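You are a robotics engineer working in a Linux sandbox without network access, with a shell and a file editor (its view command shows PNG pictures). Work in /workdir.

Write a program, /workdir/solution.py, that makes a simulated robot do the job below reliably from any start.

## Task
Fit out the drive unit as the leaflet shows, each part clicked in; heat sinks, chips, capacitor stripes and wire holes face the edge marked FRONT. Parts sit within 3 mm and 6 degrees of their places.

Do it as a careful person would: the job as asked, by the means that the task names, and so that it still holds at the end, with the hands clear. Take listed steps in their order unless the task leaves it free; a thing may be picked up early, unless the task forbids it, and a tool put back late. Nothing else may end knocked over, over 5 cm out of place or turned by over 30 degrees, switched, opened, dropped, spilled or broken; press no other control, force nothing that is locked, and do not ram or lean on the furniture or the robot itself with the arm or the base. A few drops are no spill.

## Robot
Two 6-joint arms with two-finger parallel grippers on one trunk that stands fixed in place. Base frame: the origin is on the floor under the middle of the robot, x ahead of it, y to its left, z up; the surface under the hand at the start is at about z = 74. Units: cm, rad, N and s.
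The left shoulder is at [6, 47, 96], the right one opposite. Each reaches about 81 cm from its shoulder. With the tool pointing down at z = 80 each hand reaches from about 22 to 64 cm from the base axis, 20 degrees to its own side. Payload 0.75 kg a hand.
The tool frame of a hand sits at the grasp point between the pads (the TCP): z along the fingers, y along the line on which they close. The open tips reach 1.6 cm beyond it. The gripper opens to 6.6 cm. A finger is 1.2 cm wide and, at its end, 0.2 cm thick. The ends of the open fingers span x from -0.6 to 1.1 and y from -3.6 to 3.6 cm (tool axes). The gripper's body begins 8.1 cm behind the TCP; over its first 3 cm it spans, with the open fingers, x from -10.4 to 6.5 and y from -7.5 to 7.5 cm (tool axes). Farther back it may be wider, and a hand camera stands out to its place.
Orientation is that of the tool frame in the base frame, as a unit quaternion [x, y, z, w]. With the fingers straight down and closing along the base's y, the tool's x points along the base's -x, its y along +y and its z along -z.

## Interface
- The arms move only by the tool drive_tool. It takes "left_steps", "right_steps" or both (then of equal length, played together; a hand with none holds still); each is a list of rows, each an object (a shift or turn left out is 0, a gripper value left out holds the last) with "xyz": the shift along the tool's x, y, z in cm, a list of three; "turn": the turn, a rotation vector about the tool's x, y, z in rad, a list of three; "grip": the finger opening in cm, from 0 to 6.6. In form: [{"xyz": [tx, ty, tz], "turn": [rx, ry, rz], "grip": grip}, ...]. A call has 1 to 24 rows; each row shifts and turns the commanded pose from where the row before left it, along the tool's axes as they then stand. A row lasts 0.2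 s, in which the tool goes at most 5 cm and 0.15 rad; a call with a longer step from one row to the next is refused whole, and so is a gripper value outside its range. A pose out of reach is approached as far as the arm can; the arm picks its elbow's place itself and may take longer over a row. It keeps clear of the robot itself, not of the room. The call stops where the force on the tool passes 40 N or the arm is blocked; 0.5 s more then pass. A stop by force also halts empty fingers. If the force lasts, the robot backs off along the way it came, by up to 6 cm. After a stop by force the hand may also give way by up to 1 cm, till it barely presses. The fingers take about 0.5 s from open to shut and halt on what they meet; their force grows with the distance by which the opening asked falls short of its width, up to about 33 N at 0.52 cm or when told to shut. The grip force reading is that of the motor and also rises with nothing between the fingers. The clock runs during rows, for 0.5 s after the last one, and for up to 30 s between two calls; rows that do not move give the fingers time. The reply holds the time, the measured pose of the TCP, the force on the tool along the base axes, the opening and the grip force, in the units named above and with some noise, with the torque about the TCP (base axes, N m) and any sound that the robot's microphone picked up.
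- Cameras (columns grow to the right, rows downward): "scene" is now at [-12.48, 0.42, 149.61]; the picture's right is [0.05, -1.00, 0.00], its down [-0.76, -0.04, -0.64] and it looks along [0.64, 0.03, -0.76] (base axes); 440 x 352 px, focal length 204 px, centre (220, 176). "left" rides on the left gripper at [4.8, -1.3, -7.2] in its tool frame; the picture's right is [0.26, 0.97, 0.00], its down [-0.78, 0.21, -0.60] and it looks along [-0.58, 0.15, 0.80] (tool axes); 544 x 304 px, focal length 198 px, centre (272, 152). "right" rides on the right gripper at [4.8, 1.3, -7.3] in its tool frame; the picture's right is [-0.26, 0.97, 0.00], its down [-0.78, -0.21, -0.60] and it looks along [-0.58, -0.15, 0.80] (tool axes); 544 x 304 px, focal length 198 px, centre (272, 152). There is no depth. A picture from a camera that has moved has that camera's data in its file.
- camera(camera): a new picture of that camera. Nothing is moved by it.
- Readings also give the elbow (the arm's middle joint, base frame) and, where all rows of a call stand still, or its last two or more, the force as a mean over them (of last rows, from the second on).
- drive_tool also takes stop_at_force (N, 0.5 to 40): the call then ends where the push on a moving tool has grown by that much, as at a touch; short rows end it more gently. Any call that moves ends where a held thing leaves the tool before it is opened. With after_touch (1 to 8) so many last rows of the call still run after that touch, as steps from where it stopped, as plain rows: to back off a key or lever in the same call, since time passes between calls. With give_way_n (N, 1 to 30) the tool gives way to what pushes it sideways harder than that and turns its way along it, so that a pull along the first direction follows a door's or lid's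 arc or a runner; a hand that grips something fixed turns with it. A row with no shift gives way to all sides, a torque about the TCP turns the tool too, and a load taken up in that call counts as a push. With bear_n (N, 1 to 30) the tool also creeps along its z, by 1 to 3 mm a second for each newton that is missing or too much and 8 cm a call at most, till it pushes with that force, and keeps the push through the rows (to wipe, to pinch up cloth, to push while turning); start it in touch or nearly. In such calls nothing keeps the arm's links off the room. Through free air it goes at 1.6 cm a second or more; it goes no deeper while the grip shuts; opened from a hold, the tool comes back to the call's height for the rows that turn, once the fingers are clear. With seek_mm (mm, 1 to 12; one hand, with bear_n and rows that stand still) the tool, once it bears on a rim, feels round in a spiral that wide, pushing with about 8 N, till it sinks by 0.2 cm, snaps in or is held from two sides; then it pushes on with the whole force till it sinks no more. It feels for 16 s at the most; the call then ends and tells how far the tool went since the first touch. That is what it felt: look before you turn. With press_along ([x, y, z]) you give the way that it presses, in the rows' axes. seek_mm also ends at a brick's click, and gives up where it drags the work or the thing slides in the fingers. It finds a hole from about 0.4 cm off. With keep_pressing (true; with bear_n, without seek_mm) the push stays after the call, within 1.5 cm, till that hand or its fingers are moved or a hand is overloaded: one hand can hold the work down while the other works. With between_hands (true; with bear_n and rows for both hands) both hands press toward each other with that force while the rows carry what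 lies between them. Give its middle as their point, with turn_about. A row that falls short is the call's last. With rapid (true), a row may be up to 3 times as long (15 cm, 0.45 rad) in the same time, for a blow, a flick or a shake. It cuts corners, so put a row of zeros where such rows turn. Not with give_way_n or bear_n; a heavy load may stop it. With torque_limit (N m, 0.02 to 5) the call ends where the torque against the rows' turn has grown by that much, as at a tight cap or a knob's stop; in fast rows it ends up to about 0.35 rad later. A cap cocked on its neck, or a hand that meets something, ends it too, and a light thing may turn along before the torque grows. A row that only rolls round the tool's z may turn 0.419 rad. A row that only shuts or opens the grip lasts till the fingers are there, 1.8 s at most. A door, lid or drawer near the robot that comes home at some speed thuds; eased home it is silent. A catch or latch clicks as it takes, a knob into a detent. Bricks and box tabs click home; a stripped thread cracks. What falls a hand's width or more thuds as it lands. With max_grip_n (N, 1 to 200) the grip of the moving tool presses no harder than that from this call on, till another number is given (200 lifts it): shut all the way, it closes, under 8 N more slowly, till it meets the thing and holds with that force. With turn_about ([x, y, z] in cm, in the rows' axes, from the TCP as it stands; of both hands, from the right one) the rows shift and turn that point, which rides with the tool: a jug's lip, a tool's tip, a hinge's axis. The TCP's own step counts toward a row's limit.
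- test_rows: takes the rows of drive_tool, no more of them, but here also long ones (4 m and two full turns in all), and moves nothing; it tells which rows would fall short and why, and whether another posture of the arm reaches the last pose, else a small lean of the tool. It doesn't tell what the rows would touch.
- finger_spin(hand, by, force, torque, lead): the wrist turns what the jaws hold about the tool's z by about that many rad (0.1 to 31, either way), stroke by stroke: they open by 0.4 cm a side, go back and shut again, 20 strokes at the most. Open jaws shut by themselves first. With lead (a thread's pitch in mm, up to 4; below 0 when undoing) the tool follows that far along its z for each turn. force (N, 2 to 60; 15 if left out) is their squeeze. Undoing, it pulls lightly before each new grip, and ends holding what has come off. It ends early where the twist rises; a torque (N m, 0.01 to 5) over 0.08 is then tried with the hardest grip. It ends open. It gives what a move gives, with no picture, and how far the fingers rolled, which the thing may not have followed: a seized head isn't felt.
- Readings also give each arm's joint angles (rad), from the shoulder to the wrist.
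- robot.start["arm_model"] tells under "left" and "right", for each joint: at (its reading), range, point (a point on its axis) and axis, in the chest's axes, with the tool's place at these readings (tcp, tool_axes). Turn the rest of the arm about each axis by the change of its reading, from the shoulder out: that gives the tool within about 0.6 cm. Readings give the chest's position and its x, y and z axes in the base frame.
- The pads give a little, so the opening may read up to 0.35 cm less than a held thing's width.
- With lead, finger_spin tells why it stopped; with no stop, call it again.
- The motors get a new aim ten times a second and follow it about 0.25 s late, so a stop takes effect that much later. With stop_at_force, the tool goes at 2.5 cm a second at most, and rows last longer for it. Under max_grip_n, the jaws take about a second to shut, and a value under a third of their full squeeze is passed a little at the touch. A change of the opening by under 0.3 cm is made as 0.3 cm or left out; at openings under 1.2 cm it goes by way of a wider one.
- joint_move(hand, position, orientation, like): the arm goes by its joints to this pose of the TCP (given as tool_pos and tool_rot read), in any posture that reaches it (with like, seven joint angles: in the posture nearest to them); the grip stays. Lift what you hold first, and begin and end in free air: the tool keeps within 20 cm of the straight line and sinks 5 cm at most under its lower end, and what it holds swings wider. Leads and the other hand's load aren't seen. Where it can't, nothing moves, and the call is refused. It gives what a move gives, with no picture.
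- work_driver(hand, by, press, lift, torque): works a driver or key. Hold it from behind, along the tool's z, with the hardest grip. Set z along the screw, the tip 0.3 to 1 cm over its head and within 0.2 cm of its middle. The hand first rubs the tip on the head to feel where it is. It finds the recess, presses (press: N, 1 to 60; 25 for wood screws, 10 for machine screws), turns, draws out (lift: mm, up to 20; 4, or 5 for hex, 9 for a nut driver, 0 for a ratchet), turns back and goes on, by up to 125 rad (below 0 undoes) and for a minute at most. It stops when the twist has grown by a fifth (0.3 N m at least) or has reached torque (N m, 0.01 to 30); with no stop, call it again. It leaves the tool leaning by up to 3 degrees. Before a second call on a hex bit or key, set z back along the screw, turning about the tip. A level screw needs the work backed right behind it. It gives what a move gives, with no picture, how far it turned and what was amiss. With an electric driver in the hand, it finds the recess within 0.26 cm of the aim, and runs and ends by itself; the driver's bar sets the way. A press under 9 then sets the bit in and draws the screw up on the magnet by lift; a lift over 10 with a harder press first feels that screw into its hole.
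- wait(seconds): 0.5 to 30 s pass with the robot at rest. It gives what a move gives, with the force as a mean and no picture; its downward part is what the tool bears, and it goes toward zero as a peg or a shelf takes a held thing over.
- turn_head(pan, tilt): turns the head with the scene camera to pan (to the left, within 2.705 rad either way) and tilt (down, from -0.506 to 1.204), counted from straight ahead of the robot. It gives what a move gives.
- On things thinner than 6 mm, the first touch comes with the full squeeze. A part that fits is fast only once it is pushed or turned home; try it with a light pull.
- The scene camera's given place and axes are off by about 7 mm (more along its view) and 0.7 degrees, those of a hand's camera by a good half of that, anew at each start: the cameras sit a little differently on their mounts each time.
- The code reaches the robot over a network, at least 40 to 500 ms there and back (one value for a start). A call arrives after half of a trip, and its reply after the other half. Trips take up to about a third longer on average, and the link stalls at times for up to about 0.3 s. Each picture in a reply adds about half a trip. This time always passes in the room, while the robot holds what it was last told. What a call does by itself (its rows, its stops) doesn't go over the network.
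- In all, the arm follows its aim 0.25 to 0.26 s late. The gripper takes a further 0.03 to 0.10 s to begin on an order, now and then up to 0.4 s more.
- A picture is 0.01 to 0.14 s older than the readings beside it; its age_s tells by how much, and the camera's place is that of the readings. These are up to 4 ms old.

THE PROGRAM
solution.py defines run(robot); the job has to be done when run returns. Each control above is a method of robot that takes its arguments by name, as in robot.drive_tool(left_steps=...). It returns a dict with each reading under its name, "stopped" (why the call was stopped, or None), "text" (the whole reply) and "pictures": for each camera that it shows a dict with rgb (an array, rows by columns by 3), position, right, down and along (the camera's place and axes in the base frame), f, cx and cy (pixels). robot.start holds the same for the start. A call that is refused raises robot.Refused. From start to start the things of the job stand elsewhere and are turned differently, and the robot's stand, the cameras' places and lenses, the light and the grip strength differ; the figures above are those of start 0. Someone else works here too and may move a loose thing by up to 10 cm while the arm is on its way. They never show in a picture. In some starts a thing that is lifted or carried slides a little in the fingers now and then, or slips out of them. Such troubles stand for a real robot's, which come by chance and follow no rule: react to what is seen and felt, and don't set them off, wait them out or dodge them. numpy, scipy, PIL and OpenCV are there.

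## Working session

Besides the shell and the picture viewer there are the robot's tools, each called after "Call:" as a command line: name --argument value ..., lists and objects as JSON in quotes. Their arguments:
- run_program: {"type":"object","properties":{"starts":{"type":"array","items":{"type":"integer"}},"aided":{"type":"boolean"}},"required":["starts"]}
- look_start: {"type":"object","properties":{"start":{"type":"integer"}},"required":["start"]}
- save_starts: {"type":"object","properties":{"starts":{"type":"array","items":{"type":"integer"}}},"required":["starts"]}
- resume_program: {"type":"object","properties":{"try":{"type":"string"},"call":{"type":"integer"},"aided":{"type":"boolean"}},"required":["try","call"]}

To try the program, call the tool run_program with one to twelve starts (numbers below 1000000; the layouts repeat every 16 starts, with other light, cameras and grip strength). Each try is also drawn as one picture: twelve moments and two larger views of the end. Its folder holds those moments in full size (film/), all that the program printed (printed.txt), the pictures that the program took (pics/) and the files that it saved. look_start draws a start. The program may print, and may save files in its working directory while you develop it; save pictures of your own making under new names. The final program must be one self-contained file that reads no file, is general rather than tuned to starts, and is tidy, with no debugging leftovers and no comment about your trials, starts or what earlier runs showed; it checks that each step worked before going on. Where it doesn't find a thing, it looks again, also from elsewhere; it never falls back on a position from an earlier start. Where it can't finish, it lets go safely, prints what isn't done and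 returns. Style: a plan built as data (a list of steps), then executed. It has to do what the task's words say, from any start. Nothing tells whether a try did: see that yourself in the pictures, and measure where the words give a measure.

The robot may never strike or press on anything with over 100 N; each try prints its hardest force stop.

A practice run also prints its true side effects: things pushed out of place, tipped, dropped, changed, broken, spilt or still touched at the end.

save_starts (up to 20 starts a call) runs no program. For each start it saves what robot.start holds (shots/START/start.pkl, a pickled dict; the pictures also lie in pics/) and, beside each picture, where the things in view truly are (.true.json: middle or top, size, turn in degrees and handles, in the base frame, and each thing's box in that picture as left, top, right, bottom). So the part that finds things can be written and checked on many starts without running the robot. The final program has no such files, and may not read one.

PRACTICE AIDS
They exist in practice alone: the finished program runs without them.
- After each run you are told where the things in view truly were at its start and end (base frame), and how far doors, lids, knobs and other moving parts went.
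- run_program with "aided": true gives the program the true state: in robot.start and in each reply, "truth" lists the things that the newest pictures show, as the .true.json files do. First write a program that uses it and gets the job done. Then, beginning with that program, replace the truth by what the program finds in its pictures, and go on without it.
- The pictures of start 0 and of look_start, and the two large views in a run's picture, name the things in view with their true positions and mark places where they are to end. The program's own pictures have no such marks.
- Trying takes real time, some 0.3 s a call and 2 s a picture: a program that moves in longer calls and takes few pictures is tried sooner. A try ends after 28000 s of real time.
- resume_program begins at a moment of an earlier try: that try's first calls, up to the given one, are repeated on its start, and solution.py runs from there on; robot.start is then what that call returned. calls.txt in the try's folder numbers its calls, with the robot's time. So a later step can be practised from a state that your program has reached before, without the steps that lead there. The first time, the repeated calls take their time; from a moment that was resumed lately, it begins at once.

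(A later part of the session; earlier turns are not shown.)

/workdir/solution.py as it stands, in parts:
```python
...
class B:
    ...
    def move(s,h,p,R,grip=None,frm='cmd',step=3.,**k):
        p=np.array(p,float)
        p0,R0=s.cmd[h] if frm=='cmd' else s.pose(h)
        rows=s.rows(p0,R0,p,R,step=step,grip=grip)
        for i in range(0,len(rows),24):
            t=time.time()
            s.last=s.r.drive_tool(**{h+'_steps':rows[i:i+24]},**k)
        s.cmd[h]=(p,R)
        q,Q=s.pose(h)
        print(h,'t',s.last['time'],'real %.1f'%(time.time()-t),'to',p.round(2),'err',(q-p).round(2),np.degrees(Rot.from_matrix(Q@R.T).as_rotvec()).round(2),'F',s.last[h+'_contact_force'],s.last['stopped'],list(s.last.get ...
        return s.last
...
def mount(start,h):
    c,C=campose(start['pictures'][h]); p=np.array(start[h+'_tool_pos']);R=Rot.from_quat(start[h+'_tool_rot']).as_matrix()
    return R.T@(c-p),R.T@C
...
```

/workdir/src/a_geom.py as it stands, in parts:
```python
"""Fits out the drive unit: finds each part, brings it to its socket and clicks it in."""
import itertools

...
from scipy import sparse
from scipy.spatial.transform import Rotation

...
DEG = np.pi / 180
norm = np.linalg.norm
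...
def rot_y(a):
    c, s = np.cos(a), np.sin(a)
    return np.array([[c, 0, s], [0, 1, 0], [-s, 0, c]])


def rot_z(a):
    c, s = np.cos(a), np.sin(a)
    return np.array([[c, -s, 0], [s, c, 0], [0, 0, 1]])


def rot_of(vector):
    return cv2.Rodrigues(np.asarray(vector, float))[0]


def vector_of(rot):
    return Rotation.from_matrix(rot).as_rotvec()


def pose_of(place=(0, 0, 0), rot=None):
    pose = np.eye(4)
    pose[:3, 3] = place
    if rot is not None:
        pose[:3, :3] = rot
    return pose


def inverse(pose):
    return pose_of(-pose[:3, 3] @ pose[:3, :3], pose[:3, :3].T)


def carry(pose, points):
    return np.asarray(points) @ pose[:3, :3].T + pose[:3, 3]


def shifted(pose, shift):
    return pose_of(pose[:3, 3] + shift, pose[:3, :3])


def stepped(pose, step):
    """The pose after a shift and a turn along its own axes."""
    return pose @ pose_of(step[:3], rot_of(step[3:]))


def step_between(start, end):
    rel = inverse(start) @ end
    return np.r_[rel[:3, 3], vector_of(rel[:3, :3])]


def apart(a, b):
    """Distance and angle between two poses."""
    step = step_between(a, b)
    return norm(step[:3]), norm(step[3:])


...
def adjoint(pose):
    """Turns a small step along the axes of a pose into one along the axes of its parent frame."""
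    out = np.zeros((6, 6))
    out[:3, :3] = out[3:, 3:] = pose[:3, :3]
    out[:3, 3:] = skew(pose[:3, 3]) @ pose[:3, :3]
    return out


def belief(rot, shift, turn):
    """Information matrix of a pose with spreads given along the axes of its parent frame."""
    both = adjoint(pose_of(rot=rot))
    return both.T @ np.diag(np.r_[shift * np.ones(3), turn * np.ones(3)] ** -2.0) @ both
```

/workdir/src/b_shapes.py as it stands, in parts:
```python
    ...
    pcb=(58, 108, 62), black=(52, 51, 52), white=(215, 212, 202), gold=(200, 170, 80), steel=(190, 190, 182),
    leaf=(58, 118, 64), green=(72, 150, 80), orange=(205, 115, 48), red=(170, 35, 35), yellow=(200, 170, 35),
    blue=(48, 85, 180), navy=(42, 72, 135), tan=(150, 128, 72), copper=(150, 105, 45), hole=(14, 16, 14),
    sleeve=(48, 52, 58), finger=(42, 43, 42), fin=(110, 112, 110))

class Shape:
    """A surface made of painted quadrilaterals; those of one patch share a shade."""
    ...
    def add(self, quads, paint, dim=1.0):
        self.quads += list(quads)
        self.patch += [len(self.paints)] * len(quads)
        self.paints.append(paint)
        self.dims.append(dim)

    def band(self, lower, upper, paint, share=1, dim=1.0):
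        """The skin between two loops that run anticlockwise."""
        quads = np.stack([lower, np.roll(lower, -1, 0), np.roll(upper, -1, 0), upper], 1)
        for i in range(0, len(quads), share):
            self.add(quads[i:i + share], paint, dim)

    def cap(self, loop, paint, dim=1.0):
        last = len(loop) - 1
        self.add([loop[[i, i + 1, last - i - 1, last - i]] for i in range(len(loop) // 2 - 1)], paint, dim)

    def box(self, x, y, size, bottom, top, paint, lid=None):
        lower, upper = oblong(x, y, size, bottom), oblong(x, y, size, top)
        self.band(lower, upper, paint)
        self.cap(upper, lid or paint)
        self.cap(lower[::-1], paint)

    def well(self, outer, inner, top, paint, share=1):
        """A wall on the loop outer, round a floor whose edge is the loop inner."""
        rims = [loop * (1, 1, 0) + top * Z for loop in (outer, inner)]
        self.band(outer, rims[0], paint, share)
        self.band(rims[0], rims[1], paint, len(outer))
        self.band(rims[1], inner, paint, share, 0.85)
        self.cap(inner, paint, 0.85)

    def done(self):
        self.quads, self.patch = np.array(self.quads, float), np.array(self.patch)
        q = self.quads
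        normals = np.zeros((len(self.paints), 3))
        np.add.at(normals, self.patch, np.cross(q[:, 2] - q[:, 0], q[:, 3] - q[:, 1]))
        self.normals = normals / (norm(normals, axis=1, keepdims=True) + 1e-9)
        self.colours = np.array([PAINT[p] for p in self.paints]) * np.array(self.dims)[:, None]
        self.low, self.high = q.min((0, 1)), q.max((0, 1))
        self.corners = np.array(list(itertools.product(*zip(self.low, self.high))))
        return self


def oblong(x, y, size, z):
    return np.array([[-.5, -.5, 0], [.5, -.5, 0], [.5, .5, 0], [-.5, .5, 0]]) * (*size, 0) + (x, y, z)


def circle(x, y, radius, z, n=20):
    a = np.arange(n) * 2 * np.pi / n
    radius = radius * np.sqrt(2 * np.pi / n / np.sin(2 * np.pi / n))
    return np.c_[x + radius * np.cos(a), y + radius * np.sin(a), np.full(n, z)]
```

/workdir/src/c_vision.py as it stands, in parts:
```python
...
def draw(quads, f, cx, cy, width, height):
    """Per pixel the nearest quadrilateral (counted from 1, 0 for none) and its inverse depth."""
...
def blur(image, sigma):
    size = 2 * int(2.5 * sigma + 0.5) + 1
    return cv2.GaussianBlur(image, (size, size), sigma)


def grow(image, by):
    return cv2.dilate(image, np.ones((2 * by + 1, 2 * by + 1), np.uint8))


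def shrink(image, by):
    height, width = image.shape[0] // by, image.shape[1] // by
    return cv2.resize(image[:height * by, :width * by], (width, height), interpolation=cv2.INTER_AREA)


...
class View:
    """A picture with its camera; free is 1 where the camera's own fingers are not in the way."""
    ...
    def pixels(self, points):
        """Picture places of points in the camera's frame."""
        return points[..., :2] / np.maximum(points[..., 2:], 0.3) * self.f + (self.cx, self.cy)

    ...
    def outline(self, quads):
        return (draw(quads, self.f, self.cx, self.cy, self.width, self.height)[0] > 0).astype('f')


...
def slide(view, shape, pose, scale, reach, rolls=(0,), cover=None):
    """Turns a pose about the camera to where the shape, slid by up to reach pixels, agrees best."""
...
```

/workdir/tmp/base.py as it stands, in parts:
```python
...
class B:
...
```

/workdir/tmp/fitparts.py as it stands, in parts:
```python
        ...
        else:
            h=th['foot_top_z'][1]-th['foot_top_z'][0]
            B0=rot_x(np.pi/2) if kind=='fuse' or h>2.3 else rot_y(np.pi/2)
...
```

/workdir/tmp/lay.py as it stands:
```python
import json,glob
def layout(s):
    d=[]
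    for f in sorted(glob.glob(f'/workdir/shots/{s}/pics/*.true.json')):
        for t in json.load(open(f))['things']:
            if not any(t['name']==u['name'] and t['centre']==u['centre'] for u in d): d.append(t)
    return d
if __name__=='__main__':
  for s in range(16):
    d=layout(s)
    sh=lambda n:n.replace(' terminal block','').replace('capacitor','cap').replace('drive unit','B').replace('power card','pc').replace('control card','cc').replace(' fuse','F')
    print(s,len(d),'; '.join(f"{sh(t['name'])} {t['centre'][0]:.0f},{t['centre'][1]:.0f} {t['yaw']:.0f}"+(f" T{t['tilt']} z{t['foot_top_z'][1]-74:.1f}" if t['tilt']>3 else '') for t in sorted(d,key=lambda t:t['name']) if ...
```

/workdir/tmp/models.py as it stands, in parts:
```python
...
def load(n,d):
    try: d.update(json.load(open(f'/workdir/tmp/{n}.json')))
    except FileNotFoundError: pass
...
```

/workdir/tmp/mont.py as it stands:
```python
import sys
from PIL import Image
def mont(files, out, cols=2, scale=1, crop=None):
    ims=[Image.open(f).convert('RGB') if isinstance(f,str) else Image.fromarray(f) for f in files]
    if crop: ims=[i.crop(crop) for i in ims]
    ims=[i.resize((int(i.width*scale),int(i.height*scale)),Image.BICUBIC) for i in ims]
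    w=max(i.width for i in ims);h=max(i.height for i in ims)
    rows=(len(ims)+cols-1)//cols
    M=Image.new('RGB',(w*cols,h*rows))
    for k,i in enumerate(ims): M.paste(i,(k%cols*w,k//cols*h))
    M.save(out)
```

```bash
cd /workdir && python3 - <<'E'
s=open('src/b_shapes.py').read()
s=s.replace("green=(72, 150, 80)","green=(75, 155, 85)").replace("navy=(42, 72, 135), tan=(150, 128, 72), copper=(150, 105, 45)","navy=(45, 80, 135), tan=(150, 135, 85), copper=(150, 115, 45)").replace("sleeve=(48, 52, 58)","sleeve=(58, 66, 72)")
s=s.replace('''    def done(self):''','''    def join(self, other, pose):
        self.quads += list(carry(pose, other.quads))
        self.patch += list(other.patch + len(self.paints))
        self.paints += other.paints
        self.dims += other.dims

    def done(self):''').replace('''        self.corners = np''','''        self.middle = (self.low + self.high) / 2
        self.corners = np''')
open('src/b_shapes.py','w').write(s)
E
cat > src/b_things.py <<'E'
def front_face(x, y, width, bottom, top):
    return np.array([[-.5, 0, bottom], [.5, 0, bottom], [.5, 0, top], [-.5, 0, top]]) * (width, 0, 1) + (x, y, 0)


def card_shape(length, paint):
    shape = Shape()
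    shape.box(0, 0, (length, 0.24), 1.0, 5.2, paint)
    shape.box(0, 0, (length - 1.4, 0.24), 0, 1.0, paint)
    if paint == 'tan':
        shape.box(0, -0.245, (4.2, 0.25), 1.9, 5.0, 'fin', 'white')
        for x in np.linspace(-2.03, 2.03, 9):
            shape.box(x, -0.745, (0.16, 0.75), 1.9, 5.0, 'fin', 'white')
    else:
        shape.box(-1.25, -0.26, (2.05, 0.28), 2.25, 4.3, 'black')
        shape.box(1.5, -0.26, (1.9, 0.28), 3.3, 4.3, 'black')
    return shape.done()


def relay_shape():
    shape = Shape()
    shape.box(0, 0, (1.8, 2.8), 0.6, 3.6, 'orange')
    for x, y in itertools.product((-0.46, 0.46), (-0.92, 0.92)):
        shape.box(x, y, (0.5, 0.1), 0, 0.6, 'steel')
    return shape.done()


def capacitor_shape():
    shape = Shape()
    loops = [circle(0, 0, radius, z) for radius, z in ((1.18, 0), (1.18, 3.88), (1.08, 3.98), (0.93, 3.98))]
    for lower, upper, paint, share in zip(loops, loops[1:], ('sleeve', 'black', 'black'), (2, 4, 20)):
        shape.band(lower, upper, paint, share)
    shape.cap(loops[-1], 'steel')
    shape.cap(loops[0][::-1], 'black')
    shape.box(0, -1.1, (0.85, 0.2), 0.15, 3.9, 'steel')
    shape.box(0, -0.82, (0.88, 0.68), 3.9, 4.0, 'steel', 'white')
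    return shape.done()


def choke_shape():
    shape = Shape()
    shape.box(0, 0, (2.8, 2.8), 0, 0.9, 'black')
    loops = [circle(0, 0, radius, z) for radius, z in ((1.25, 0.9), (1.25, 2.2), (1.05, 2.4), (0.42, 2.4), (0.42, 0.9))]
    for lower, upper, paint, share in zip(loops, loops[1:], ('copper', 'copper', 'copper', 'hole'), (2, 4, 4, 20)):
        shape.band(lower, upper, paint, share)
    return shape.done()


def fuse_shape(paint):
    shape = Shape()
    shape.box(0, 0, (2.9, 0.86), 1.2, 3.3, paint)
    for x in (-0.83, 0.83):
        shape.box(x, 0, (0.85, 0.2), 0, 1.2, 'steel')
    return shape.done()


def block_shape(ways):
    shape = Shape()
    shape.box(0, 0, (0.76 * ways + 0.2, 1.8), 0, 2.58, 'green')
    for x in (np.arange(ways) - (ways - 1) / 2) * 0.76:
        shape.cap(circle(x, 0.26, 0.23, 2.6, 8), 'steel')
        shape.add([front_face(x, -0.91, 0.46, 1.3, 2.05)], 'hole')
    return shape.done()


def finger_loops(gap, side):
    """Sections through a finger in the tool's frame, from its tip back."""
    z = np.array([1.6, -1.0, -2.4, -3.2, -4.0, -4.6, -5.2, -5.7, -6.2, -6.8, -9.0])
    near = [0.735, 1.305, 1.604, 1.778, 1.918, 2.617, 2.746, 2.507, 1.951, 2.091, 1.082]
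    far = -0.215 - 0.333 * (1.6 - z)
    inner, outer = -0.014 + 0.089 * (1.6 - z), np.minimum(0.134 + 0.403 * (1.6 - z), 2.465)
    return [oblong((a + b) / 2, side * (gap + c + d) / 2, (a - b, d - c), h)
            for a, b, c, d, h in zip(near, far, inner, outer, z)]


def finger_quads(gap):
    shape = Shape()
    for side in (1, -1):
        loops = finger_loops(gap, side)
        for upper, lower in zip(loops, loops[1:]):
            shape.band(lower, upper, 'finger')
        shape.cap(loops[0], 'finger')
    return np.array(shape.quads)


# ---------------------------------------------------------------- the job

TABLE, PCB, FLOOR = 74.0, 2.4, 2.6
TIP = np.array([0.26, 0, 1.6])
Socket = namedtuple('Socket', 'outer inner top paint contacts')
Kind = namedtuple('Kind', 'sort shape paint turns socket')
Step = namedtuple('Step', 'part x y')

KINDS = {
    'power card': Kind('card', card_shape(5.4, 'tan'), 'tan', 1, Socket((4.95, 1.2), (4.32, 0.54), 3.5, 'black', 0)),
    'control card': Kind('card', card_shape(6.2, 'navy'), 'navy', 1, Socket((5.78, 1.2), (5.1, 0.54), 3.5, 'white', 0)),
    'relay': Kind('relay', relay_shape(), 'orange', 2, Socket((2.33, 3.32), (2.0, 3.0), 3.9, 'black', 0.45)),
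    'capacitor': Kind('capacitor', capacitor_shape(), 'sleeve', 1, Socket((3.04, 3.04), (2.62, 2.62), 3.35, 'black', 0.62)),
    'choke': Kind('choke', choke_shape(), 'copper', 4, Socket((3.4, 3.4), (2.94, 2.94), 3.2, 'white', 0.7))}
for colour in ('blue', 'red', 'yellow'):
    KINDS[f'{colour} fuse'] = Kind('fuse', fuse_shape(colour), colour, 2, Socket((3.34, 1.14), (2.74, 0.52), 3.8, 'black', 0))
for count in (2, 3, 4, 5):
    KINDS[f'{count}-way terminal block'] = Kind('block', block_shape(count), 'green', 1, Socket(
        (0.76 * count + 0.74, 2.34), (0.76 * count + 0.4, 2.0), 3.4, 'leaf', 0.19 * count + 0.05))

# The leaflet's steps. Places are in the board's frame: x to the right seen from FRONT, y to the back.
PLAN = [
    Step('power card', -10.0, 7.2), Step('power card', -3.4, 7.2), Step('power card', 3.2, 7.2),
    Step('control card', 10.1, 7.2),
    Step('relay', -11.0, 2.2), Step('relay', -6.2, 2.2), Step('relay', -1.4, 2.2),
    Step('capacitor', 4.5, 2.4), Step('capacitor', 10.3, 2.4),
    Step('choke', 4.5, -2.4), Step('choke', 10.3, -2.4),
    Step('blue fuse', -11.0, -2.5), Step('red fuse', -6.2, -2.5), Step('yellow fuse', -1.4, -2.5),
    Step('3-way terminal block', -10.8, -7.2), Step('5-way terminal block', -4.0, -7.2),
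    Step('2-way terminal block', 2.5, -7.2), Step('4-way terminal block', 9.0, -7.2)]


def seat_of(step):
    return pose_of((step.x, step.y, FLOOR))


@lru_cache(None)
def board_shape(filled=()):
    """The drive unit with the parts of these steps in it."""
    shape = Shape()
    loops = [oblong(0, 0, size, z) for size, z in (
        ((27.7, 19.2), 1.0), ((27.7, 19.2), PCB - 0.2), ((27.56, 19.08), PCB - 0.2), ((27.56, 19.08), PCB))]
    for lower, upper, paint in zip(loops, loops[1:], ('steel', 'steel', 'leaf')):
        shape.band(lower, upper, paint)
    shape.cap(loops[-1], 'pcb')
    for x, y in itertools.product((-13.2, 0, 13.2), (-9.0, 9.0)):
        shape.band(circle(x, y, 0.29, PCB + 0.03, 8), circle(x, y, 0.1, PCB + 0.03, 8), 'steel', 8)
    for step in PLAN:
        kind, (_, x, y) = KINDS[step.part], step
        outer, inner, top, paint, contacts = kind.socket
        if kind.sort == 'capacitor':
            shape.well(circle(x, y, outer[0] / 2, PCB), circle(x, y, inner[0] / 2, FLOOR - 0.04), top, paint, 4)
            shape.box(x, y - 1.69, (0.96, 0.79), PCB, 3.44, 'white')
        else:
            shape.well(oblong(x, y, outer, PCB), oblong(x, y, inner, FLOOR - 0.04), top, paint)
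        if contacts:
            shape.add([oblong(x + side * contacts, y, (0.33, 0.83), FLOOR - 0.02) for side in (-1, 1)], 'gold')
        if step in filled:
            shape.join(kind.shape, seat_of(step))
    return shape.done()


E
sed -i 's/^import itertools$/import itertools\nfrom collections import namedtuple\nfrom functools import lru_cache/' src/a_geom.py
cat > tmp/t1.py <<'E'
exec(open('/workdir/tmp/models.py').read());exec(open('/workdir/src/b_things.py').read())
# ortho views of the tray from the scene / hand cameras
ims=[]
for r in('006_start7','006_start13'):
    L=pickle.load(open(f'runs/{r}/log.pkl','rb'))
    for l in L:
        if l['tag'] in('x',) or (l['tag']=='finger' and l['cam']=='left'): print(r,l['tag'],l['cam'],l['last'][l['cam']+'_tool_pos'])
from lay import layout
for s in (5,11,9,15):
    st=pickle.load(open(f'shots/{s}/start.pkl','rb'));c=[t for t in layout(s) if t['name']=='control card'][0]['centre'];b=[t for t in layout(s) if t['name']=='drive unit'][0]
    v=View(st['pictures']['scene']);B=pose_of((*b['centre'][:2],74),rot_z(b['yaw']*DEG));S=board_shape()
    T=slide(v,S,inverse(v.pose)@B,1,8)[1];F=Fit(v,S,T,(1,1,1),belief(B[:3,:3],2,.015));print(F.match,apart(v.pose,B@inverse(F.pose)));v.pose=B@inverse(F.pose)
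    g=np.stack(np.meshgrid(np.arange(13,-21,-.1),np.arange(20,-14,-.1),indexing='ij'),-1)+c[:2]
    uv=v.pixels(carry(inverse(v.pose),np.dstack([g,np.full(g.shape[:2],75.3)]))).astype('f')-.5
    im=cv2.remap(v.rgb,uv,None,cv2.INTER_CUBIC);im=(255*(im/255)**.6).astype('uint8');im[30::50,::3]=255;im[::3,::50]=255;ims.append(im)
mont(ims,'tmp/a.png',4,1.2)
E
python3 tmp/t1.py
```

```text
006_start7 x right [30.06, -29.83, 94.82]
006_start7 finger left [30.24, 41.7, 82.54]
006_start7 finger left [30.29, 41.72, 82.46]
006_start7 finger left [30.19, 41.73, 82.44]
006_start7 finger left [30.13, 41.72, 82.43]
006_start7 finger left [30.13, 41.75, 82.42]
006_start7 finger left [30.15, 41.76, 82.38]
006_start7 finger left [30.02, 41.76, 82.38]
006_start7 x left [24.94, 30.17, 94.56]
006_start7 x right [24.93, -30.11, 94.55]
006_start13 x right [20.54, -23.61, 95.14]
006_start13 finger left [30.33, 40.7, 82.5]
006_start13 finger left [30.29, 40.72, 82.47]
006_start13 finger left [30.26, 40.72, 82.43]
006_start13 finger left [30.23, 40.73, 82.42]
006_start13 finger left [30.21, 40.78, 82.36]
006_start13 finger left [30.18, 40.77, 82.33]
006_start13 finger left [30.18, 40.76, 82.33]
006_start13 x left [24.12, 29.47, 94.27]
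006_start13 x right [23.52, -21.45, 98.32]
0.8729684352874756 (np.float64(2.1487660670607527), np.float64(0.029566154696574233))
0.8521554470062256 (np.float64(1.9374303270479325), np.float64(0.019326764035555676))
0.7258187532424927 (np.float64(1.5050842040484642), np.float64(0.020018933521271993))
0.8376759886741638 (np.float64(0.9953827355626411), np.float64(0.011681135217199413))
```

View /workdir/tmp/a.png

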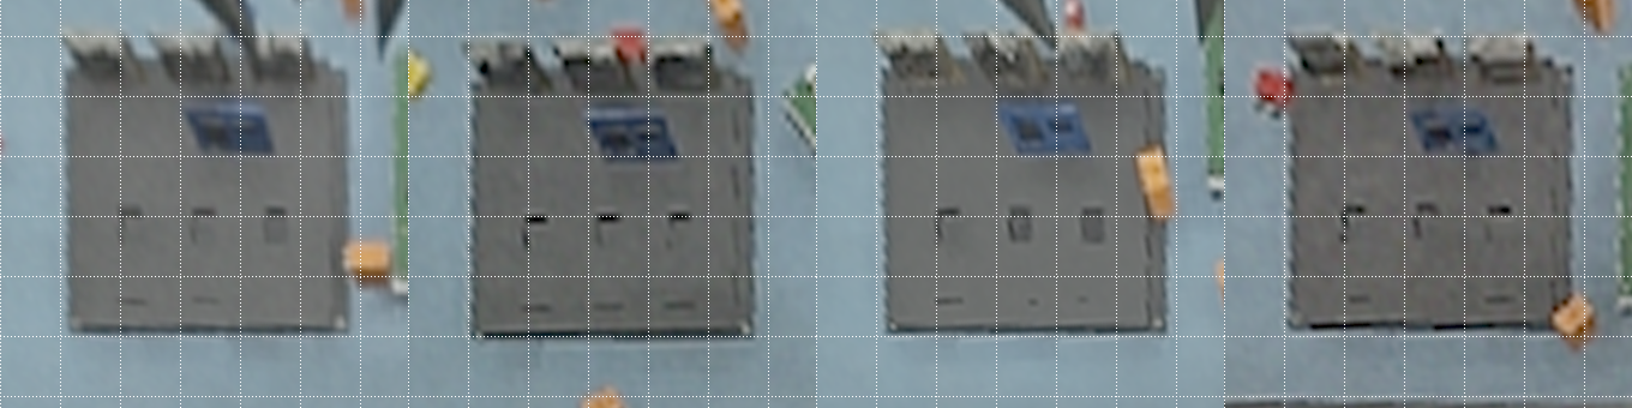

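```bash
cd /workdir && cat > src/d_arm.py <<'E'
# ---------------------------------------------------------------- the arms

UPPER_ARM, FOREARM, HAND = 30.594, 30.0, 20.0
OPEN = 6.6
DOWN = np.diag([-1.0, 1.0, -1.0])
# Waist, upper arm from the vertical, elbow bend, forearm roll, wrist pitch, wrist spin.
LOWEST = np.array([-2.0, -0.9, 0.36, -2.85, 0.25, -2.88])
HIGHEST = np.array([2.0, 1.37, 2.8, 2.85, 2.06, 2.88])
# Spreads of an arm's errors: six joint zeros, the place of its base, the seat of its gripper.
ARM_SPREADS = np.r_[0.012, 0.012, 0.015, 0.05, 0.05, 0.05, 0.6, 0.6, 0.6, 0.15, 0.1, 0.15, 0.006, 0.006, 0.006]


def turns(axis, angles):
    """Rotations about the x, y or z axis (0, 1, 2) for an array of angles."""
    i, j = (axis + 1) % 3, (axis + 2) % 3
    out = np.zeros(np.shape(angles) + (3, 3))
    out[..., axis, axis] = 1
    out[..., i, i] = out[..., j, j] = np.cos(angles)
    out[..., j, i] = np.sin(angles)
    out[..., i, j] = -out[..., j, i]
    return out


def poses_of(places, rots):
    out = np.zeros(np.broadcast_shapes(np.shape(places)[:-1], np.shape(rots)[:-2]) + (4, 4))
    out[..., :3, :3], out[..., :3, 3], out[..., 3, 3] = rots, places, 1
    return out


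def slack(joints):
    """How far the joints stay within their working ranges; below 0 they are outside."""
    return np.minimum(joints - LOWEST, HIGHEST - joints).min(-1)


class Arm:
    """One arm. Poses are true ones, except aim and reading, which are as the motors count."""

    def __init__(self, name, start):
        self.name, self.side = name, 1 if name == 'left' else -1
        self.shoulder = np.array([6.0, 47.0 * self.side, 96.0])
        self.errors = np.zeros(len(ARM_SPREADS))
        self.note(start)
        self.aim = self.reading
        along, right = np.array([-0.577, 0.153 * self.side, 0.8023]), np.array([0.2563 * self.side, 0.9666, 0])
        self.mount = pose_of((4.82, -1.28 * self.side, -7.25), rot_of(vector_of(np.c_[right, np.cross(along, right), along])))
        self.part = self.hold = None

    def note(self, reply):
        turn = Rotation.from_quat(reply[f'{self.name}_tool_rot'])
        self.reading = pose_of(reply[f'{self.name}_tool_pos'], turn.as_matrix())
        self.gap = reply[f'{self.name}_finger_gap']

    def links(self, joints):
        """Elbow, wrist and tool pose for joint angles."""
        waist, upper, bend, roll, pitch, spin = np.moveaxis(joints, -1, 0)
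        base = turns(2, waist)
        fore = base @ turns(1, upper + bend)
        rot = fore @ turns(2, roll) @ turns(1, pitch) @ turns(2, spin)
        elbow = self.shoulder + UPPER_ARM * (base @ turns(1, upper))[..., 2]
        wrist = elbow + FOREARM * fore[..., 2]
        return elbow, wrist, poses_of(wrist + HAND * rot[..., 2], rot)

    def angles(self, poses):
        """Joint angles of a faultless arm for tool poses; out of reach, the elbow is straight."""
        wrist = poses[..., :3, 3] - HAND * poses[..., :3, 2] - self.shoulder
        span = norm(wrist, axis=-1)
        waist = np.arctan2(wrist[..., 1], wrist[..., 0])
        bend = np.arccos(np.clip((span ** 2 - UPPER_ARM ** 2 - FOREARM ** 2) / (2 * UPPER_ARM * FOREARM), -1, 1))
        upper = np.arccos(wrist[..., 2] / span) - np.arctan2(FOREARM * np.sin(bend), UPPER_ARM + FOREARM * np.cos(bend))
        rest = np.swapaxes(turns(2, waist) @ turns(1, upper + bend), -1, -2) @ poses[..., :3, :3]
        return np.stack([waist, upper, bend, np.arctan2(rest[..., 1, 2], rest[..., 0, 2]),
                         np.arccos(rest[..., 2, 2].clip(-1, 1)), np.arctan2(rest[..., 2, 1], -rest[..., 2, 0])], -1)

    def joints_for(self, poses):
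        """True joint angles for true tool poses."""
        return self.angles(pose_of(-self.errors[6:9]) @ poses @ inverse(stepped(np.eye(4), self.errors[9:])))

    def counted(self, joints):
        """The pose that the motors count at true joint angles."""
        return self.links(joints - self.errors[:6])[2]

    def truly(self, reading, errors=None):
        errors = self.errors if errors is None else errors
        return stepped(shifted(self.links(self.angles(reading) + errors[:6])[2], errors[6:9]), errors[9:])

    @property
    def pose(self):
        return self.truly(self.reading)

    @property
    def joints(self):
        return self.angles(self.reading) + self.errors[:6]

    def fingers(self, view, mount=None):
        return view.outline(carry(inverse(self.mount if mount is None else mount), finger_quads(self.gap)))

    def find_mount(self, views):
        """Finds where the camera sits on the gripper from the outline of the fingers in several views."""
        images = [blur(view.rgb.astype('f'), 0.6) for view in views]
        lit = [(a.max(2) > 125) | ((a.max(2) - a.min(2) > 24) & (a.max(2) > 80)) for a in images]
        dark = cv2.morphologyEx((np.mean(lit, 0) < 0.2).astype('f'), cv2.MORPH_OPEN, np.ones((3, 3)))
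        weights = np.zeros((views[0].height // 2, views[0].width // 2), 'f')
        weights[:120] = shrink(grow(self.fingers(views[0]), 16), 2)[:120]
        weights[:, 70:200] *= 2.5
        prior, step = 3 / np.repeat((0.3, 0.005), 3) ** 2, np.zeros(6)
        for sigma in (6, 6, 4, 3, 2, 2, 1.2, 1.2, 1.2):
            drawn, *others = (blur(shrink(self.fingers(views[0], stepped(self.mount, step + d)), 2), sigma).ravel()
                              for d in np.eye(7, 6, -1) * np.repeat((0.04, 0.004), 3))
            slopes = (np.array(others) - drawn) / np.repeat((0.04, 0.004), 3)[:, None]
            miss = blur(shrink(dark, 2), sigma).ravel() - drawn
            weighted = slopes * weights.ravel() / (1 + (miss / 0.3) ** 2)
            step += np.linalg.solve(weighted @ slopes.T + np.diag(prior), weighted @ miss - prior * step)
        self.mount = stepped(self.mount, step)


E
cat > src/e_room.py <<'E'
# ---------------------------------------------------------------- keeping clear

Box = namedtuple('Box', 'pose half')


def box_of(pose, low, high):
    low, high = np.asarray(low, float), np.asarray(high, float)
    return Box(pose @ pose_of((low + high) / 2), (high - low) / 2)


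def distances(box, points):
    """How far points lie outside a box; inside, below 0."""
    beyond = np.abs((points - box.pose[:3, 3]) @ box.pose[:3, :3]) - box.half
    return norm(np.maximum(beyond, 0), axis=-1) + np.minimum(beyond.max(-1), 0)


def clearance(boxes, balls, far=3.0):
    """The least gap, up to far, between the boxes and each set of balls (x, y, z, radius)."""
    flat = balls.reshape(-1, 4)
    gaps = np.full(len(flat), far)
    low, high = (np.ascontiguousarray((flat[:, :3] + sign * (flat[:, 3:] + far)).T) for sign in (-1, 1))
    for box in boxes:
        middle, extent = box.pose[:3, 3:], (np.abs(box.pose[:3, :3]) @ box.half)[:, None]
        near = np.flatnonzero(((low < middle + extent) & (high > middle - extent)).all(0))
        gaps[near] = np.minimum(gaps[near], distances(box, flat[near, :3]) - flat[near, 3])
    return gaps.reshape(balls.shape[:-1]).min(-1, initial=far)


def gap_between(balls, others):
    """The least gap between each set of balls and one other set."""
    return (cdist(balls.reshape(-1, 4)[:, :3], others[:, :3]) - others[:, 3] - balls.reshape(-1, 4)[:, 3:]).reshape(
        balls.shape[:-2] + (-1,)).min(-1)


def placed(poses, balls):
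    middles = balls[..., :3] @ np.swapaxes(poses[..., :3, :3], -1, -2) + poses[..., None, :3, 3]
    return np.concatenate([middles, np.broadcast_to(balls[..., 3:], middles.shape[:-1] + (1,))], -1)


@lru_cache(None)
def hand_balls(side, gap):
    """Balls that cover the gripper, with a margin round its body but none at the fingertips."""
    balls = [(x, 0, z, 3.9) for x in (-8.3, -4.5) for z in (-11.2, -13.5)]
    balls += [(0, y, -10.4, 3.4) for y in (-5.6, -2.8, 0, 2.8, 5.6)]
    balls += [(5.2, -1.4 * side, -8.6, 2.1), (3.5, -0.8 * side, -11.5, 2.8), (0, 0, -14, 4.2), (0, 0, -17, 4.2)]
    for finger in (1, -1):
        loops = finger_loops(gap, finger)
        loops = [loops[0] + (loops[1] - loops[0]) * t for t in (0, 0.25, 0.5, 0.75, 1, 1.3)] + loops[2:10:2]
        for loop in loops:
            points = np.vstack([loop, (loop[0] + loop[1]) / 2, (loop[2] + loop[3]) / 2])
            balls += list(np.c_[points, 0.05 * (1.6 - points[:, 2])])
    return np.array(balls)


def part_balls(shape):
    grid = np.array(list(itertools.product(*np.linspace(shape.low, shape.high, 3).T)))
    return np.c_[grid, np.zeros(len(grid))]


def link_balls(arm, joints):
    elbow, wrist, _ = arm.links(joints)
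    middles = [arm.shoulder + (elbow - arm.shoulder) * t for t in (0.6, 0.8)]
    middles = np.stack(middles + [elbow + (wrist - elbow) * t for t in np.linspace(0, 1, 7)], -2)
    return np.concatenate([middles, np.full(middles.shape[:-1] + (1,), 5.5)], -1)


def arm_balls(arm, joints, gap):
    """Balls that cover an arm, its gripper and what it holds."""
    balls = hand_balls(arm.side, round(gap, 1))
    if arm.part:
        balls = np.vstack([balls, placed(arm.hold, part_balls(arm.part.shape))])
    return np.concatenate([placed(pose_of(arm.errors[6:9]) @ arm.links(joints)[2], balls), link_balls(arm, joints)], -2)


class Part:
    """A loose part; sure is set once a hand camera has seen it from near."""

    def __init__(self, name, pose, sure=False):
        self.name, self.pose, self.sure = name, pose, sure

    @property
    def kind(self):
        return KINDS[self.name]

    @property
    def shape(self):
        return self.kind.shape

    @property
    def middle(self):
        return carry(self.pose, self.shape.middle)

    def box(self):
        if self.sure:
            return box_of(self.pose, self.shape.low, self.shape.high)
        reach = max(self.shape.high[:2]) + 0.7
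        return box_of(pose_of((*self.middle[:2], TABLE)), (-reach, -reach, 0), (reach, reach, 2 * (self.middle[2] - TABLE)))


class Room:
    """What is known about the things on the bench."""

    def __init__(self):
        self.board = self.tray = self.leaflet = None
        self.parts, self.filled = [], ()

    def boxes(self, without=None):
        boxes = [box_of(np.eye(4), (-50, -150, 0), (150, 150, TABLE)), box_of(np.eye(4), (-40, -70, 80), (17, 70, 84.5))]
        boxes += [part.box() for part in self.parts if part is not without]
        if self.leaflet is not None:
            boxes.append(self.leaflet)
        if self.tray is not None:
            boxes += [box_of(self.tray, (-x, -10.8, 0), (x, 10.8, z)) for x, z in ((10.8, 1.3), (12.1, 0.45))]
        if self.board is not None:
            boxes.append(box_of(self.board, (-14, -9.7, 0), (14, 9.7, PCB + 0.1)))
            for step in PLAN:
                kind, seat = KINDS[step.part], self.board @ seat_of(step)
                x, y = np.array(kind.socket.outer) / 2
                boxes.append(box_of(seat, (-x, -y, -0.2), (x, y, kind.socket.top - FLOOR)))
                if step in self.filled and step is not without:
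                    boxes.append(box_of(seat, kind.shape.low, kind.shape.high))
        return boxes


E
sed -i 's/^from scipy.spatial.transform/from scipy.spatial.distance import cdist\nfrom scipy.spatial.transform/' src/a_geom.py
```

```text
(no output)
```

```bash
cd /workdir && cat > src/f_body.py <<'E'
# ---------------------------------------------------------------- moving


class Setback(Exception):
    """Something did not go as meant; the step is taken up again from what is seen then."""


def eased(length):
    """Fractions of a way that is this many full rows long, starting and ending gently."""
    for count in itertools.count(1):
        speeds = np.minimum(np.minimum(np.arange(1, count + 1), np.arange(count, 0, -1)) / 3, 1)
        if speeds.sum() >= length:
            return np.cumsum(speeds) / speeds.sum()


class Body:
    """The two arms and their moves."""

    def __init__(self, robot, room):
        self.robot, self.room = robot, room
        self.arms = [Arm(name, robot.start) for name in ('left', 'right')]
        self.chance = np.random.default_rng(0)

    def other(self, arm):
        return self.arms[arm is self.arms[0]]

    def note(self, reply):
        for arm in self.arms:
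            arm.note(reply)
        return reply

    def drive(self, arm, aims, grip=None, **options):
        """Plays commanded poses, one to a row."""
        for first in range(0, len(aims), 24):
            poses = [arm.aim, *aims[first:first + 24]]
            steps = [step_between(a, b).tolist() for a, b in zip(poses, poses[1:])]
            rows = [dict(xyz=step[:3], turn=step[3:]) for step in steps]
            if grip is not None and first == 0:
                rows[0]['grip'] = float(grip)
            reply = self.note(self.robot.drive_tool(**{f'{arm.name}_steps': rows}, **options))
            arm.aim = poses[-1]
            if reply['stopped']:
                arm.aim = arm.reading
                raise Setback(reply['stopped'])
        return reply

    def grip(self, arm, gap, rows=1):
        return self.drive(arm, [arm.aim] * rows, gap)

    def line(self, start, end, speed):
        step = step_between(start, end)
        return [stepped(start, step * t) for t in eased(max(norm(step[:3]) / speed, norm(step[3:]) / 0.1))]

    def swing(self, arm, way):
        """Commanded poses along a way through joint angles."""
        aims = []
        for a, b in zip(way, way[1:]):
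            samples = arm.counted(np.linspace(a, b, 9))
            length = 8 * max(max(d / 4.6, r / 0.142) for d, r in map(apart, samples, samples[1:]))
            aims += list(arm.counted(a + eased(length)[:, None] * (b - a)))
        return aims

    def room_for(self, arm, joints, gap, boxes):
        """The least gap between the arm at each set of joint angles and everything else."""
        other, balls = self.other(arm), arm_balls(arm, joints, gap)
        others = arm_balls(other, other.joints, other.gap)
        return np.minimum(clearance(boxes, balls), gap_between(balls, others))

    def way_to(self, arm, start, goal, gap):
        """Joint angles to pass through so that the arm stays clear."""
        boxes = self.room.boxes()
        ends = np.minimum(self.room_for(arm, np.array([start, goal]), gap, boxes), 2.8)

        def shortfall(way):
            joints = np.vstack([np.linspace(a, b, 2 + int(np.abs(b - a) @ (30, 30, 20, 10, 10, 5))) for a, b in zip(way, way[1:])])
            places = arm.links(joints)[2][:, :3, 3]
            wanted = np.minimum(ends + 0.25 * cdist(places, places[[0, -1]]) - 0.3, 2.8).min(1)
            return (wanted - self.room_for(arm, joints, gap, boxes)).max()

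        def raised(joints, by, fold):
            return np.clip(joints + (0, -by - fold, 1.6 * fold, 0, by - 0.6 * fold, 0), LOWEST, HIGHEST)

        ways = [[start, goal]]
        for by, fold in ((0.1, 0), (0.1, 0.2), (0.22, 0), (0.22, 0.35), (0.35, 0.6)):
            a, b = raised(start, by, fold), raised(goal, by, fold)
            ways += [[start, b, goal], [start, a, goal], [start, a, b, goal]]
        for _ in range(25):
            a, b = (raised(j + self.chance.normal(0, 0.2, 6), *self.chance.uniform(0, 0.4, 2)) for j in (start, goal))
            ways.append([start, a, b, goal])
        tried = []
        for way in ways:
            tried.append(shortfall(way))
            if tried[-1] <= 0:
                break
        if min(tried) > 1.5:
            raise Setback(f'no clear way for the {arm.name} arm')
        return ways[np.argmin(tried)]

    def travel(self, arm, pose, grip=None):
        """Goes through free air to a pose, roughly."""
        start, goal = arm.angles(arm.aim) + arm.errors[:6], arm.joints_for(pose)
        if slack(goal) < -0.1:
            raise Setback(f'out of reach for the {arm.name} arm')
        way = self.way_to(arm, start, goal, arm.gap if grip is None else grip)
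        self.drive(arm, self.swing(arm, way), grip)

    def glide(self, arm, pose, speed=1.5, grip=None, **options):
        """Goes straight to a pose, commanding as far beyond it as the soft joints trail now."""
        wanted = arm.counted(arm.joints_for(pose))
        aim = pose_of(wanted[:3, 3] + arm.aim[:3, 3] - arm.reading[:3, 3],
                      arm.aim[:3, :3] @ arm.reading[:3, :3].T @ wanted[:3, :3])
        return self.drive(arm, self.line(arm.aim, aim, speed), grip, **options)


E
cat > src/g_eyes.py <<'E'
# ---------------------------------------------------------------- looking

# How far a hand's true pose strays from its calibrated one.
STRAY = np.diag(np.repeat((0.06, 0.25 * DEG), 3) ** 2)


class Eyes:
    """Takes pictures, and learns the place of the board and the errors of the arms from them."""

    def __init__(self, body):
        self.body, self.robot, self.room = body, body.robot, body.room
        self.state = np.zeros(33)
        self.doubt = np.diag(np.r_[ARM_SPREADS, ARM_SPREADS, 0, 0, 0] ** 2)

    def view(self, arm):
        view = View(self.robot.camera(camera=arm.name)['pictures'][arm.name])
        view.arm, view.reading = arm, arm.reading
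        return self.set_up(view)

    def set_up(self, view):
        arm = view.arm
        view.pose = arm.truly(view.reading) @ arm.mount
        view.free = 1 - grow(arm.fingers(view), 2)
        return view

    def adopt(self, state):
        self.state = state
        self.body.arms[0].errors, self.body.arms[1].errors = state[:15], state[15:30]
        self.room.board = pose_of((*state[30:32], TABLE), rot_z(state[32]))

    def put_board(self, pose):
        self.adopt(np.r_[self.state[:30], pose[:2, 3], np.arctan2(pose[1, 0], pose[0, 0])])
        self.doubt[30:] = self.doubt[:, 30:] = 0
        self.doubt[30:, 30:] = np.diag((1.5, 1.5, 0.04)) ** 2

    def board_from(self, view, state):
        errors = state[:15] if view.arm.side > 0 else state[15:30]
        return inverse(view.arm.truly(view.reading, errors) @ view.arm.mount) @ pose_of((*state[30:32], TABLE), rot_z(state[32]))

    def linearised(self, view, state):
        pose = self.board_from(view, state)
        slopes = np.array([step_between(pose, self.board_from(view, state + d)) for d in 1e-4 * np.eye(33)]).T / 1e-4
        lever = adjoint(inverse(view.arm.mount @ pose))
        return pose, slopes, slopes @ self.doubt @ slopes.T + lever @ STRAY @ lever.T

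    def sight_board(self, view, cover=None):
        """The board's pose as this view has it, or None; what is learnt goes into the calibration."""
        shape = board_shape(self.room.filled)
        self.doubt[30:, 30:] += np.diag((0.02, 0.02, 0.001)) ** 2
        expected, slopes, doubt = self.linearised(view, self.state)
        prior, pose = np.linalg.inv(doubt), expected
        if np.trace(doubt[:3, :3]) > 0.2:
            pose = slide(view, shape, pose, 4, 45, (-0.06, 0, 0.06), cover)[1]
        fit = Fit(view, shape, pose, (4, 4, 2, 2, 1, 1), prior, expected, cover)
        view.board_fit = fit
        miss = step_between(expected, fit.pose)
        if fit.match < 0.45 or miss @ prior @ miss > 60:
            return None
        state = self.state
        for _ in range(2):
            expected, slopes, doubt = self.linearised(view, state)
            miss = step_between(expected, fit.pose) + slopes @ (state - self.state)
            state = self.state + self.doubt @ slopes.T @ np.linalg.solve(doubt, miss)
        noise = np.linalg.inv(fit.info + 1e-3 * np.eye(6))
        self.doubt -= self.doubt @ slopes.T @ np.linalg.solve(doubt + noise, slopes @ self.doubt)
        self.adopt(state)
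        view.pose = view.arm.truly(view.reading) @ view.arm.mount
        return view.pose @ fit.pose


E
cat > tmp/dev.py <<'E'
import pickle,time,os
np.set_printoptions(precision=2,suppress=True,linewidth=200)
class Rec:
    def __init__(s,robot):
        s.r=robot;s.start=robot.start;s.Refused=robot.Refused;s.f=open('rec.pkl','wb');s.n=0;s.last=robot.start;s.seen=list(robot.start.get('truth',[]))
        pickle.dump(('start',{},robot.start),s.f);s.t=0
    def __getattr__(s,name):
        def call(**k):
            r=getattr(s.r,name)(**k);s.n+=1;pickle.dump((name,k,r),s.f);s.f.flush()
            if 'time' in r:s.last=r;s.t=r['time']
            if 'truth' in r:s.truth=r['truth']
            x=[l for l in r.get('text','').split('\n') if l and not l.startswith(('time','left_','right_','chest','head','left joints','right joints','stops so'))]
            if x and name!='camera':LOG('   <<',x)
            return r
        return call
LOGF=None
def LOG(*a):
    global LOGF
    if LOGF is None:LOGF=open('log.txt','w')
    print('%d %.0f'%(REC.n,REC.t),*[round(float(x),2) if isinstance(x,(float,np.floating)) else x for x in a],file=LOGF,flush=True)
def dstep(a,b):
    s=step_between(a,b);s[3:]/=DEG;return s
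def overlay(view,shape,pose,S=2,im=None,col=(255,0,255)):
    if im is None: im=cv2.resize((255*(view.rgb/255.)**.75).astype('uint8'),None,fx=S,fy=S,interpolation=cv2.INTER_CUBIC)
    ids=np.r_[0,shape.patch+1][draw(carry(pose,shape.quads),view.f*S,view.cx*S,view.cy*S,view.width*S,view.height*S)[0]]
    e=(ids!=np.roll(ids,1,0))|(ids!=np.roll(ids,1,1)); im[e]=im[e]*.5+np.array(col)*.5
    return im
def SAVE(name,im):
    os.makedirs('dbg',exist_ok=True);cv2.imwrite(f'dbg/{REC.n:04d}_{name}.jpg',im[...,::-1],[1,88])
def tname(n):
    for a,b in(('two',2),('three',3),('four',4),('five',5)):n=n.replace(a,str(b))
    return n
E
cat > tmp/exp1.py <<'E'
def tru(name,p):
    c=[t for t in REC.truth if tname(t['name'])==name]
    if not c:return None
    return min(c,key=lambda t:norm(np.array(t['centre'])-p))
def show(t): return None if t is None else (t['centre'],t['yaw'],t['tilt'],t['foot_top_z'])
def settle(B,arm,pose,point=TIP,tol=.05,n=6,ztol=.12):
    for i in range(n):
        e=carry(pose,point)-carry(arm.pose,point);r=dstep(arm.pose,pose)[3:]
        LOG('  settle',e,r,'lag',arm.aim[:3,3]-arm.reading[:3,3],REC.last[arm.name+'_contact_force'])
        if norm(e[:2])<tol and abs(e[2])<ztol and norm(r)<1:break
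        B.glide(arm,pose,1.)
def inhand(E,arm,tag):
    v=E.view(arm);T=inverse(arm.mount)@arm.hold;pr=belief(arm.hold[:3,:3],(.3,.15,.3),(.08,.1,.05))
    F=Fit(v,arm.part.shape,T,(2,2,1,1),pr);h=arm.mount@F.pose
    LOG(' inhand',tag,F.match,'change(part axes)',dstep(arm.hold,h),'sd',np.sqrt(np.diag(np.linalg.inv(F.info+pr)))/[1,1,1,DEG,DEG,DEG],'gap',arm.gap,REC.last[arm.name+'_grip_force']);arm.hold=h
    v.im=overlay(v,arm.part.shape,F.pose);return v
ZC=dict(card=1.3,relay=1.1,capacitor=1.4,choke=.7,fuse=.9,block=.8)
def one(B,E,R,step,mode):
    kind=KINDS[step.part];S=kind.shape;best=(1e9,)
    for part in [p for p in R.parts if p.name==step.part and p.up]:
        boxes=R.boxes(part)
        for arm in B.arms:
            for yaw in ((0,180) if kind.sort=='card' else (0,90,180,270)):
                for lean in range(-45,46,15):
                    G=rot_z(yaw*DEG)@rot_y(lean*DEG)@DOWN;c=np.array([0,S.middle[1],S.high[2]-ZC[kind.sort]])
                    G=pose_of(c+G[:,2]*.5-G@TIP,G);w=(S.high-S.low)[int(yaw%180==0)]
                    for k in range(kind.turns):
                        seat=seat_of(step)@pose_of(rot=rot_z(2*np.pi*k/kind.turns))
                        P=np.array([part.pose@G,part.pose@G@pose_of((0,0,-4)),shifted(part.pose@G,7*Z),R.board@seat@G,shifted(R.board@seat@G,5*Z)])
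                        if slack(arm.joints_for(P)).min()<0 or clearance(boxes,placed(P,hand_balls(arm.side,round(min(6.6,w+1.4),1)))).min()<.1:continue
                        cost=abs(lean)+w
                        if cost<best[0]:best=(cost,part,arm,G,w,seat,yaw,lean)
    if len(best)==1:LOG('no route',step);return
    _,part,arm,G,w,seat,yaw,lean=best;LOG('STEP',step,arm.name,yaw,lean,w,mode)
    o=B.other(arm)
    if apart(o.pose,park(o))[0]>4:B.travel(o,park(o))
    B.travel(arm,part.pose@G@pose_of((0,0,-5)),min(6.6,w+2.5))
    v=E.view(arm);T=inverse(v.pose)@part.pose;cover=None
    if kind.sort=='card':cover=carry(inverse(v.pose)@R.tray,oblong(0,0,(21,21),1.3)[None])
    F=Fit(v,S,slide(v,S,T,2,16)[1],(2,2,1,1),belief(part.pose[:3,:3],(.5,.5,.15),(.01,.03 if cover is not None else .01,.1)),T);SAVE('pre',overlay(v,S,F.pose))
    LOG(' seen',F.match,dstep(part.pose,v.pose@F.pose));part.pose=v.pose@F.pose
    B.glide(arm,part.pose@G@pose_of((0,0,-1)),grip=min(6.6,w+1.4));settle(B,arm,part.pose@G,tol=.1)
    B.grip(arm,0);arm.part=part;R.parts.remove(part);arm.hold=inverse(arm.pose)@part.pose
    LOG(' gripped',arm.gap,dstep(inverse(G),arm.hold))
    B.glide(arm,shifted(arm.pose,7*Z));SAVE('lift',inhand(E,arm,'lift').im)
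    rim=kind.socket.top-FLOOR
    B.travel(arm,shifted(R.board@seat@inverse(arm.hold),(rim+4)*Z))
    board=R.board
    for hgt in(1.2,.5,None):
        v=inhand(E,arm,hgt);b=E.sight_board(v,carry(inverse(arm.mount)@arm.hold,S.quads))
        if b is not None:board=b
        SAVE('hover',overlay(v,board_shape(R.filled),v.board_fit.pose,im=v.im,col=(255,255,0)))
        LOG(' board',v.board_fit.match,b is not None,'local-global at seat',dstep(R.board@seat,board@seat),'part in seat',dstep(board@seat,arm.pose@arm.hold),show(tru(step.part,arm.pose[:3,3])))
        if hgt is None:break
        goal=shifted(board@seat@inverse(arm.hold),(rim+hgt)*Z)
        settle(B,arm,goal,arm.hold[:3,3],n=1 if hgt>1 else 7,ztol=.25)
    down=(-arm.pose[2,:3]).tolist()
    def rep(tag):LOG(' ',tag,dstep(board@seat,arm.pose@arm.hold),REC.last[arm.name+'_contact_force'],'lag?',arm.aim[:3,3]-arm.reading[:3,3])
    if mode=='seek':
        B.drive(arm,[arm.aim]*2,bear_n=25,seek_mm=3,press_along=down);rep('seek')
    elif mode=='bear':
        B.drive(arm,[arm.aim]*15,bear_n=25,press_along=down);rep('bear')
    else:
        try:
            for i in range(14):
                r=B.drive(arm,[shifted(arm.aim,-.2*Z*k) for k in(1,2)]);rep('plain')
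                if 'click' in r['text']:break
        except Setback as e:rep('stop')
    B.drive(arm,[arm.aim]*2);rep('after')
    SAVE('in',inhand(E,arm,'in').im);rep('vis');LOG('  truth',show(tru(step.part,arm.pose[:3,3])),show(tru('drive unit',0)))
    if mode!='plain':arm.aim=arm.reading
    else:B.drive(arm,B.line(arm.aim,arm.reading,1.5))
    B.grip(arm,min(6.6,w+1.));rep('open');arm.part=None
    B.drive(arm,B.line(arm.aim,shifted(arm.aim@pose_of((0,0,-3)),3*Z),1.5));LOG('  lag after',arm.aim[:3,3]-arm.reading[:3,3])
    SAVE('end',E.view(arm).rgb);LOG('  truth',show(tru(step.part,arm.pose[:3,3])),show(tru('drive unit',0)),'seat',(R.board@seat)[:3,3])
    R.filled+=(step,)
def park(arm): return pose_of((30,40*arm.side,96),DOWN)
def setup(robot):
    global REC
    REC=robot=Rec(robot);R=Room();B=Body(robot,R);E=Eyes(B);th=list(robot.seen)
    b=[t for t in th if t['name']=='drive unit'][0];E.put_board(pose_of((*b['centre'][:2],74),rot_z(b['yaw']*DEG)));E.doubt[30:,30:]=np.diag([.05,.05,.005])**2
    c=[t for t in th if t['name']=='control card'][0]['centre'];R.tray=pose_of((c[0]-3.3,c[1]+3,74),rot_z(-90*DEG))
    R.leaflet=box_of(pose_of((c[0]+20,-5,74),rot_y(20*DEG)),(0,-24,0),(3,24,32))
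    for t in th:
        if t['name']!='drive unit':
            n=tname(t['name']);Q=rot_z(t['yaw']*DEG);m=KINDS[n].shape.middle*(0,0,1);p=Part(n,pose_of(t['centre']-Q@m,Q),True);p.up=t['tilt']<5
            if not any(norm(p.middle-q.middle)<1 for q in R.parts):R.parts.append(p)
    for arm in B.arms:B.travel(arm,park(arm))
    for arm in B.arms:
        V=[E.view(arm)];d=R.board[:3,3]-arm.shoulder;a=np.arctan2(d[1],d[0]);r=min(norm(d[:2]),56)
        for spin,dr,z,tilt in((0,0,92,10),(70,-3,86,0),(-70,-2,87,15)):
            B.travel(arm,pose_of((*(arm.shoulder+rot_z(a)@X*(r+dr))[:2],z),rot_z(a)@rot_y(-tilt*DEG)@rot_z(spin*DEG)@DOWN));V.append(E.view(arm))
        m=arm.mount;arm.find_mount(V);LOG(arm.name,'mount',arm.mount[:3,3]-m[:3,3],dstep(m,arm.mount)[3:])
        for v in V[1:]:
            E.set_up(v);b=E.sight_board(v);LOG(' cal',v.board_fit.match,b is not None,arm.errors[:6]/DEG,arm.errors[6:12]);im=overlay(v,board_shape(),v.board_fit.pose)
            f=cv2.resize(arm.fingers(v),None,fx=2,fy=2);im[(f>.3)&(f<.8)]=(0,255,255);SAVE('cal%d'%V.index(v),im)
        B.travel(arm,park(arm))
    return B,E,R
def run(robot):
    B,E,R=setup(robot);k=int(robot.start['pictures']['scene']['f']*10)
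    for i,step in enumerate(PLAN):
        if KINDS[step.part].sort=='fuse':continue
        try:one(B,E,R,step,('seek','bear','plain')[(i+k)%3])
        except Setback as e:
            LOG('SETBACK',e)
            for arm in B.arms:
                B.grip(arm,4);arm.part=None
                if arm.pose[2,3]<88:B.drive(arm,B.line(arm.aim,shifted(arm.aim,6*Z),1.5))
E
cat > tmp/mk.sh <<'E'
cd /workdir; cat src/[a-y]_*.py tmp/dev.py "$@" > solution.py; python3 -m py_compile solution.py
E
sh tmp/mk.sh tmp/exp1.py
```

```text
(no output)
```

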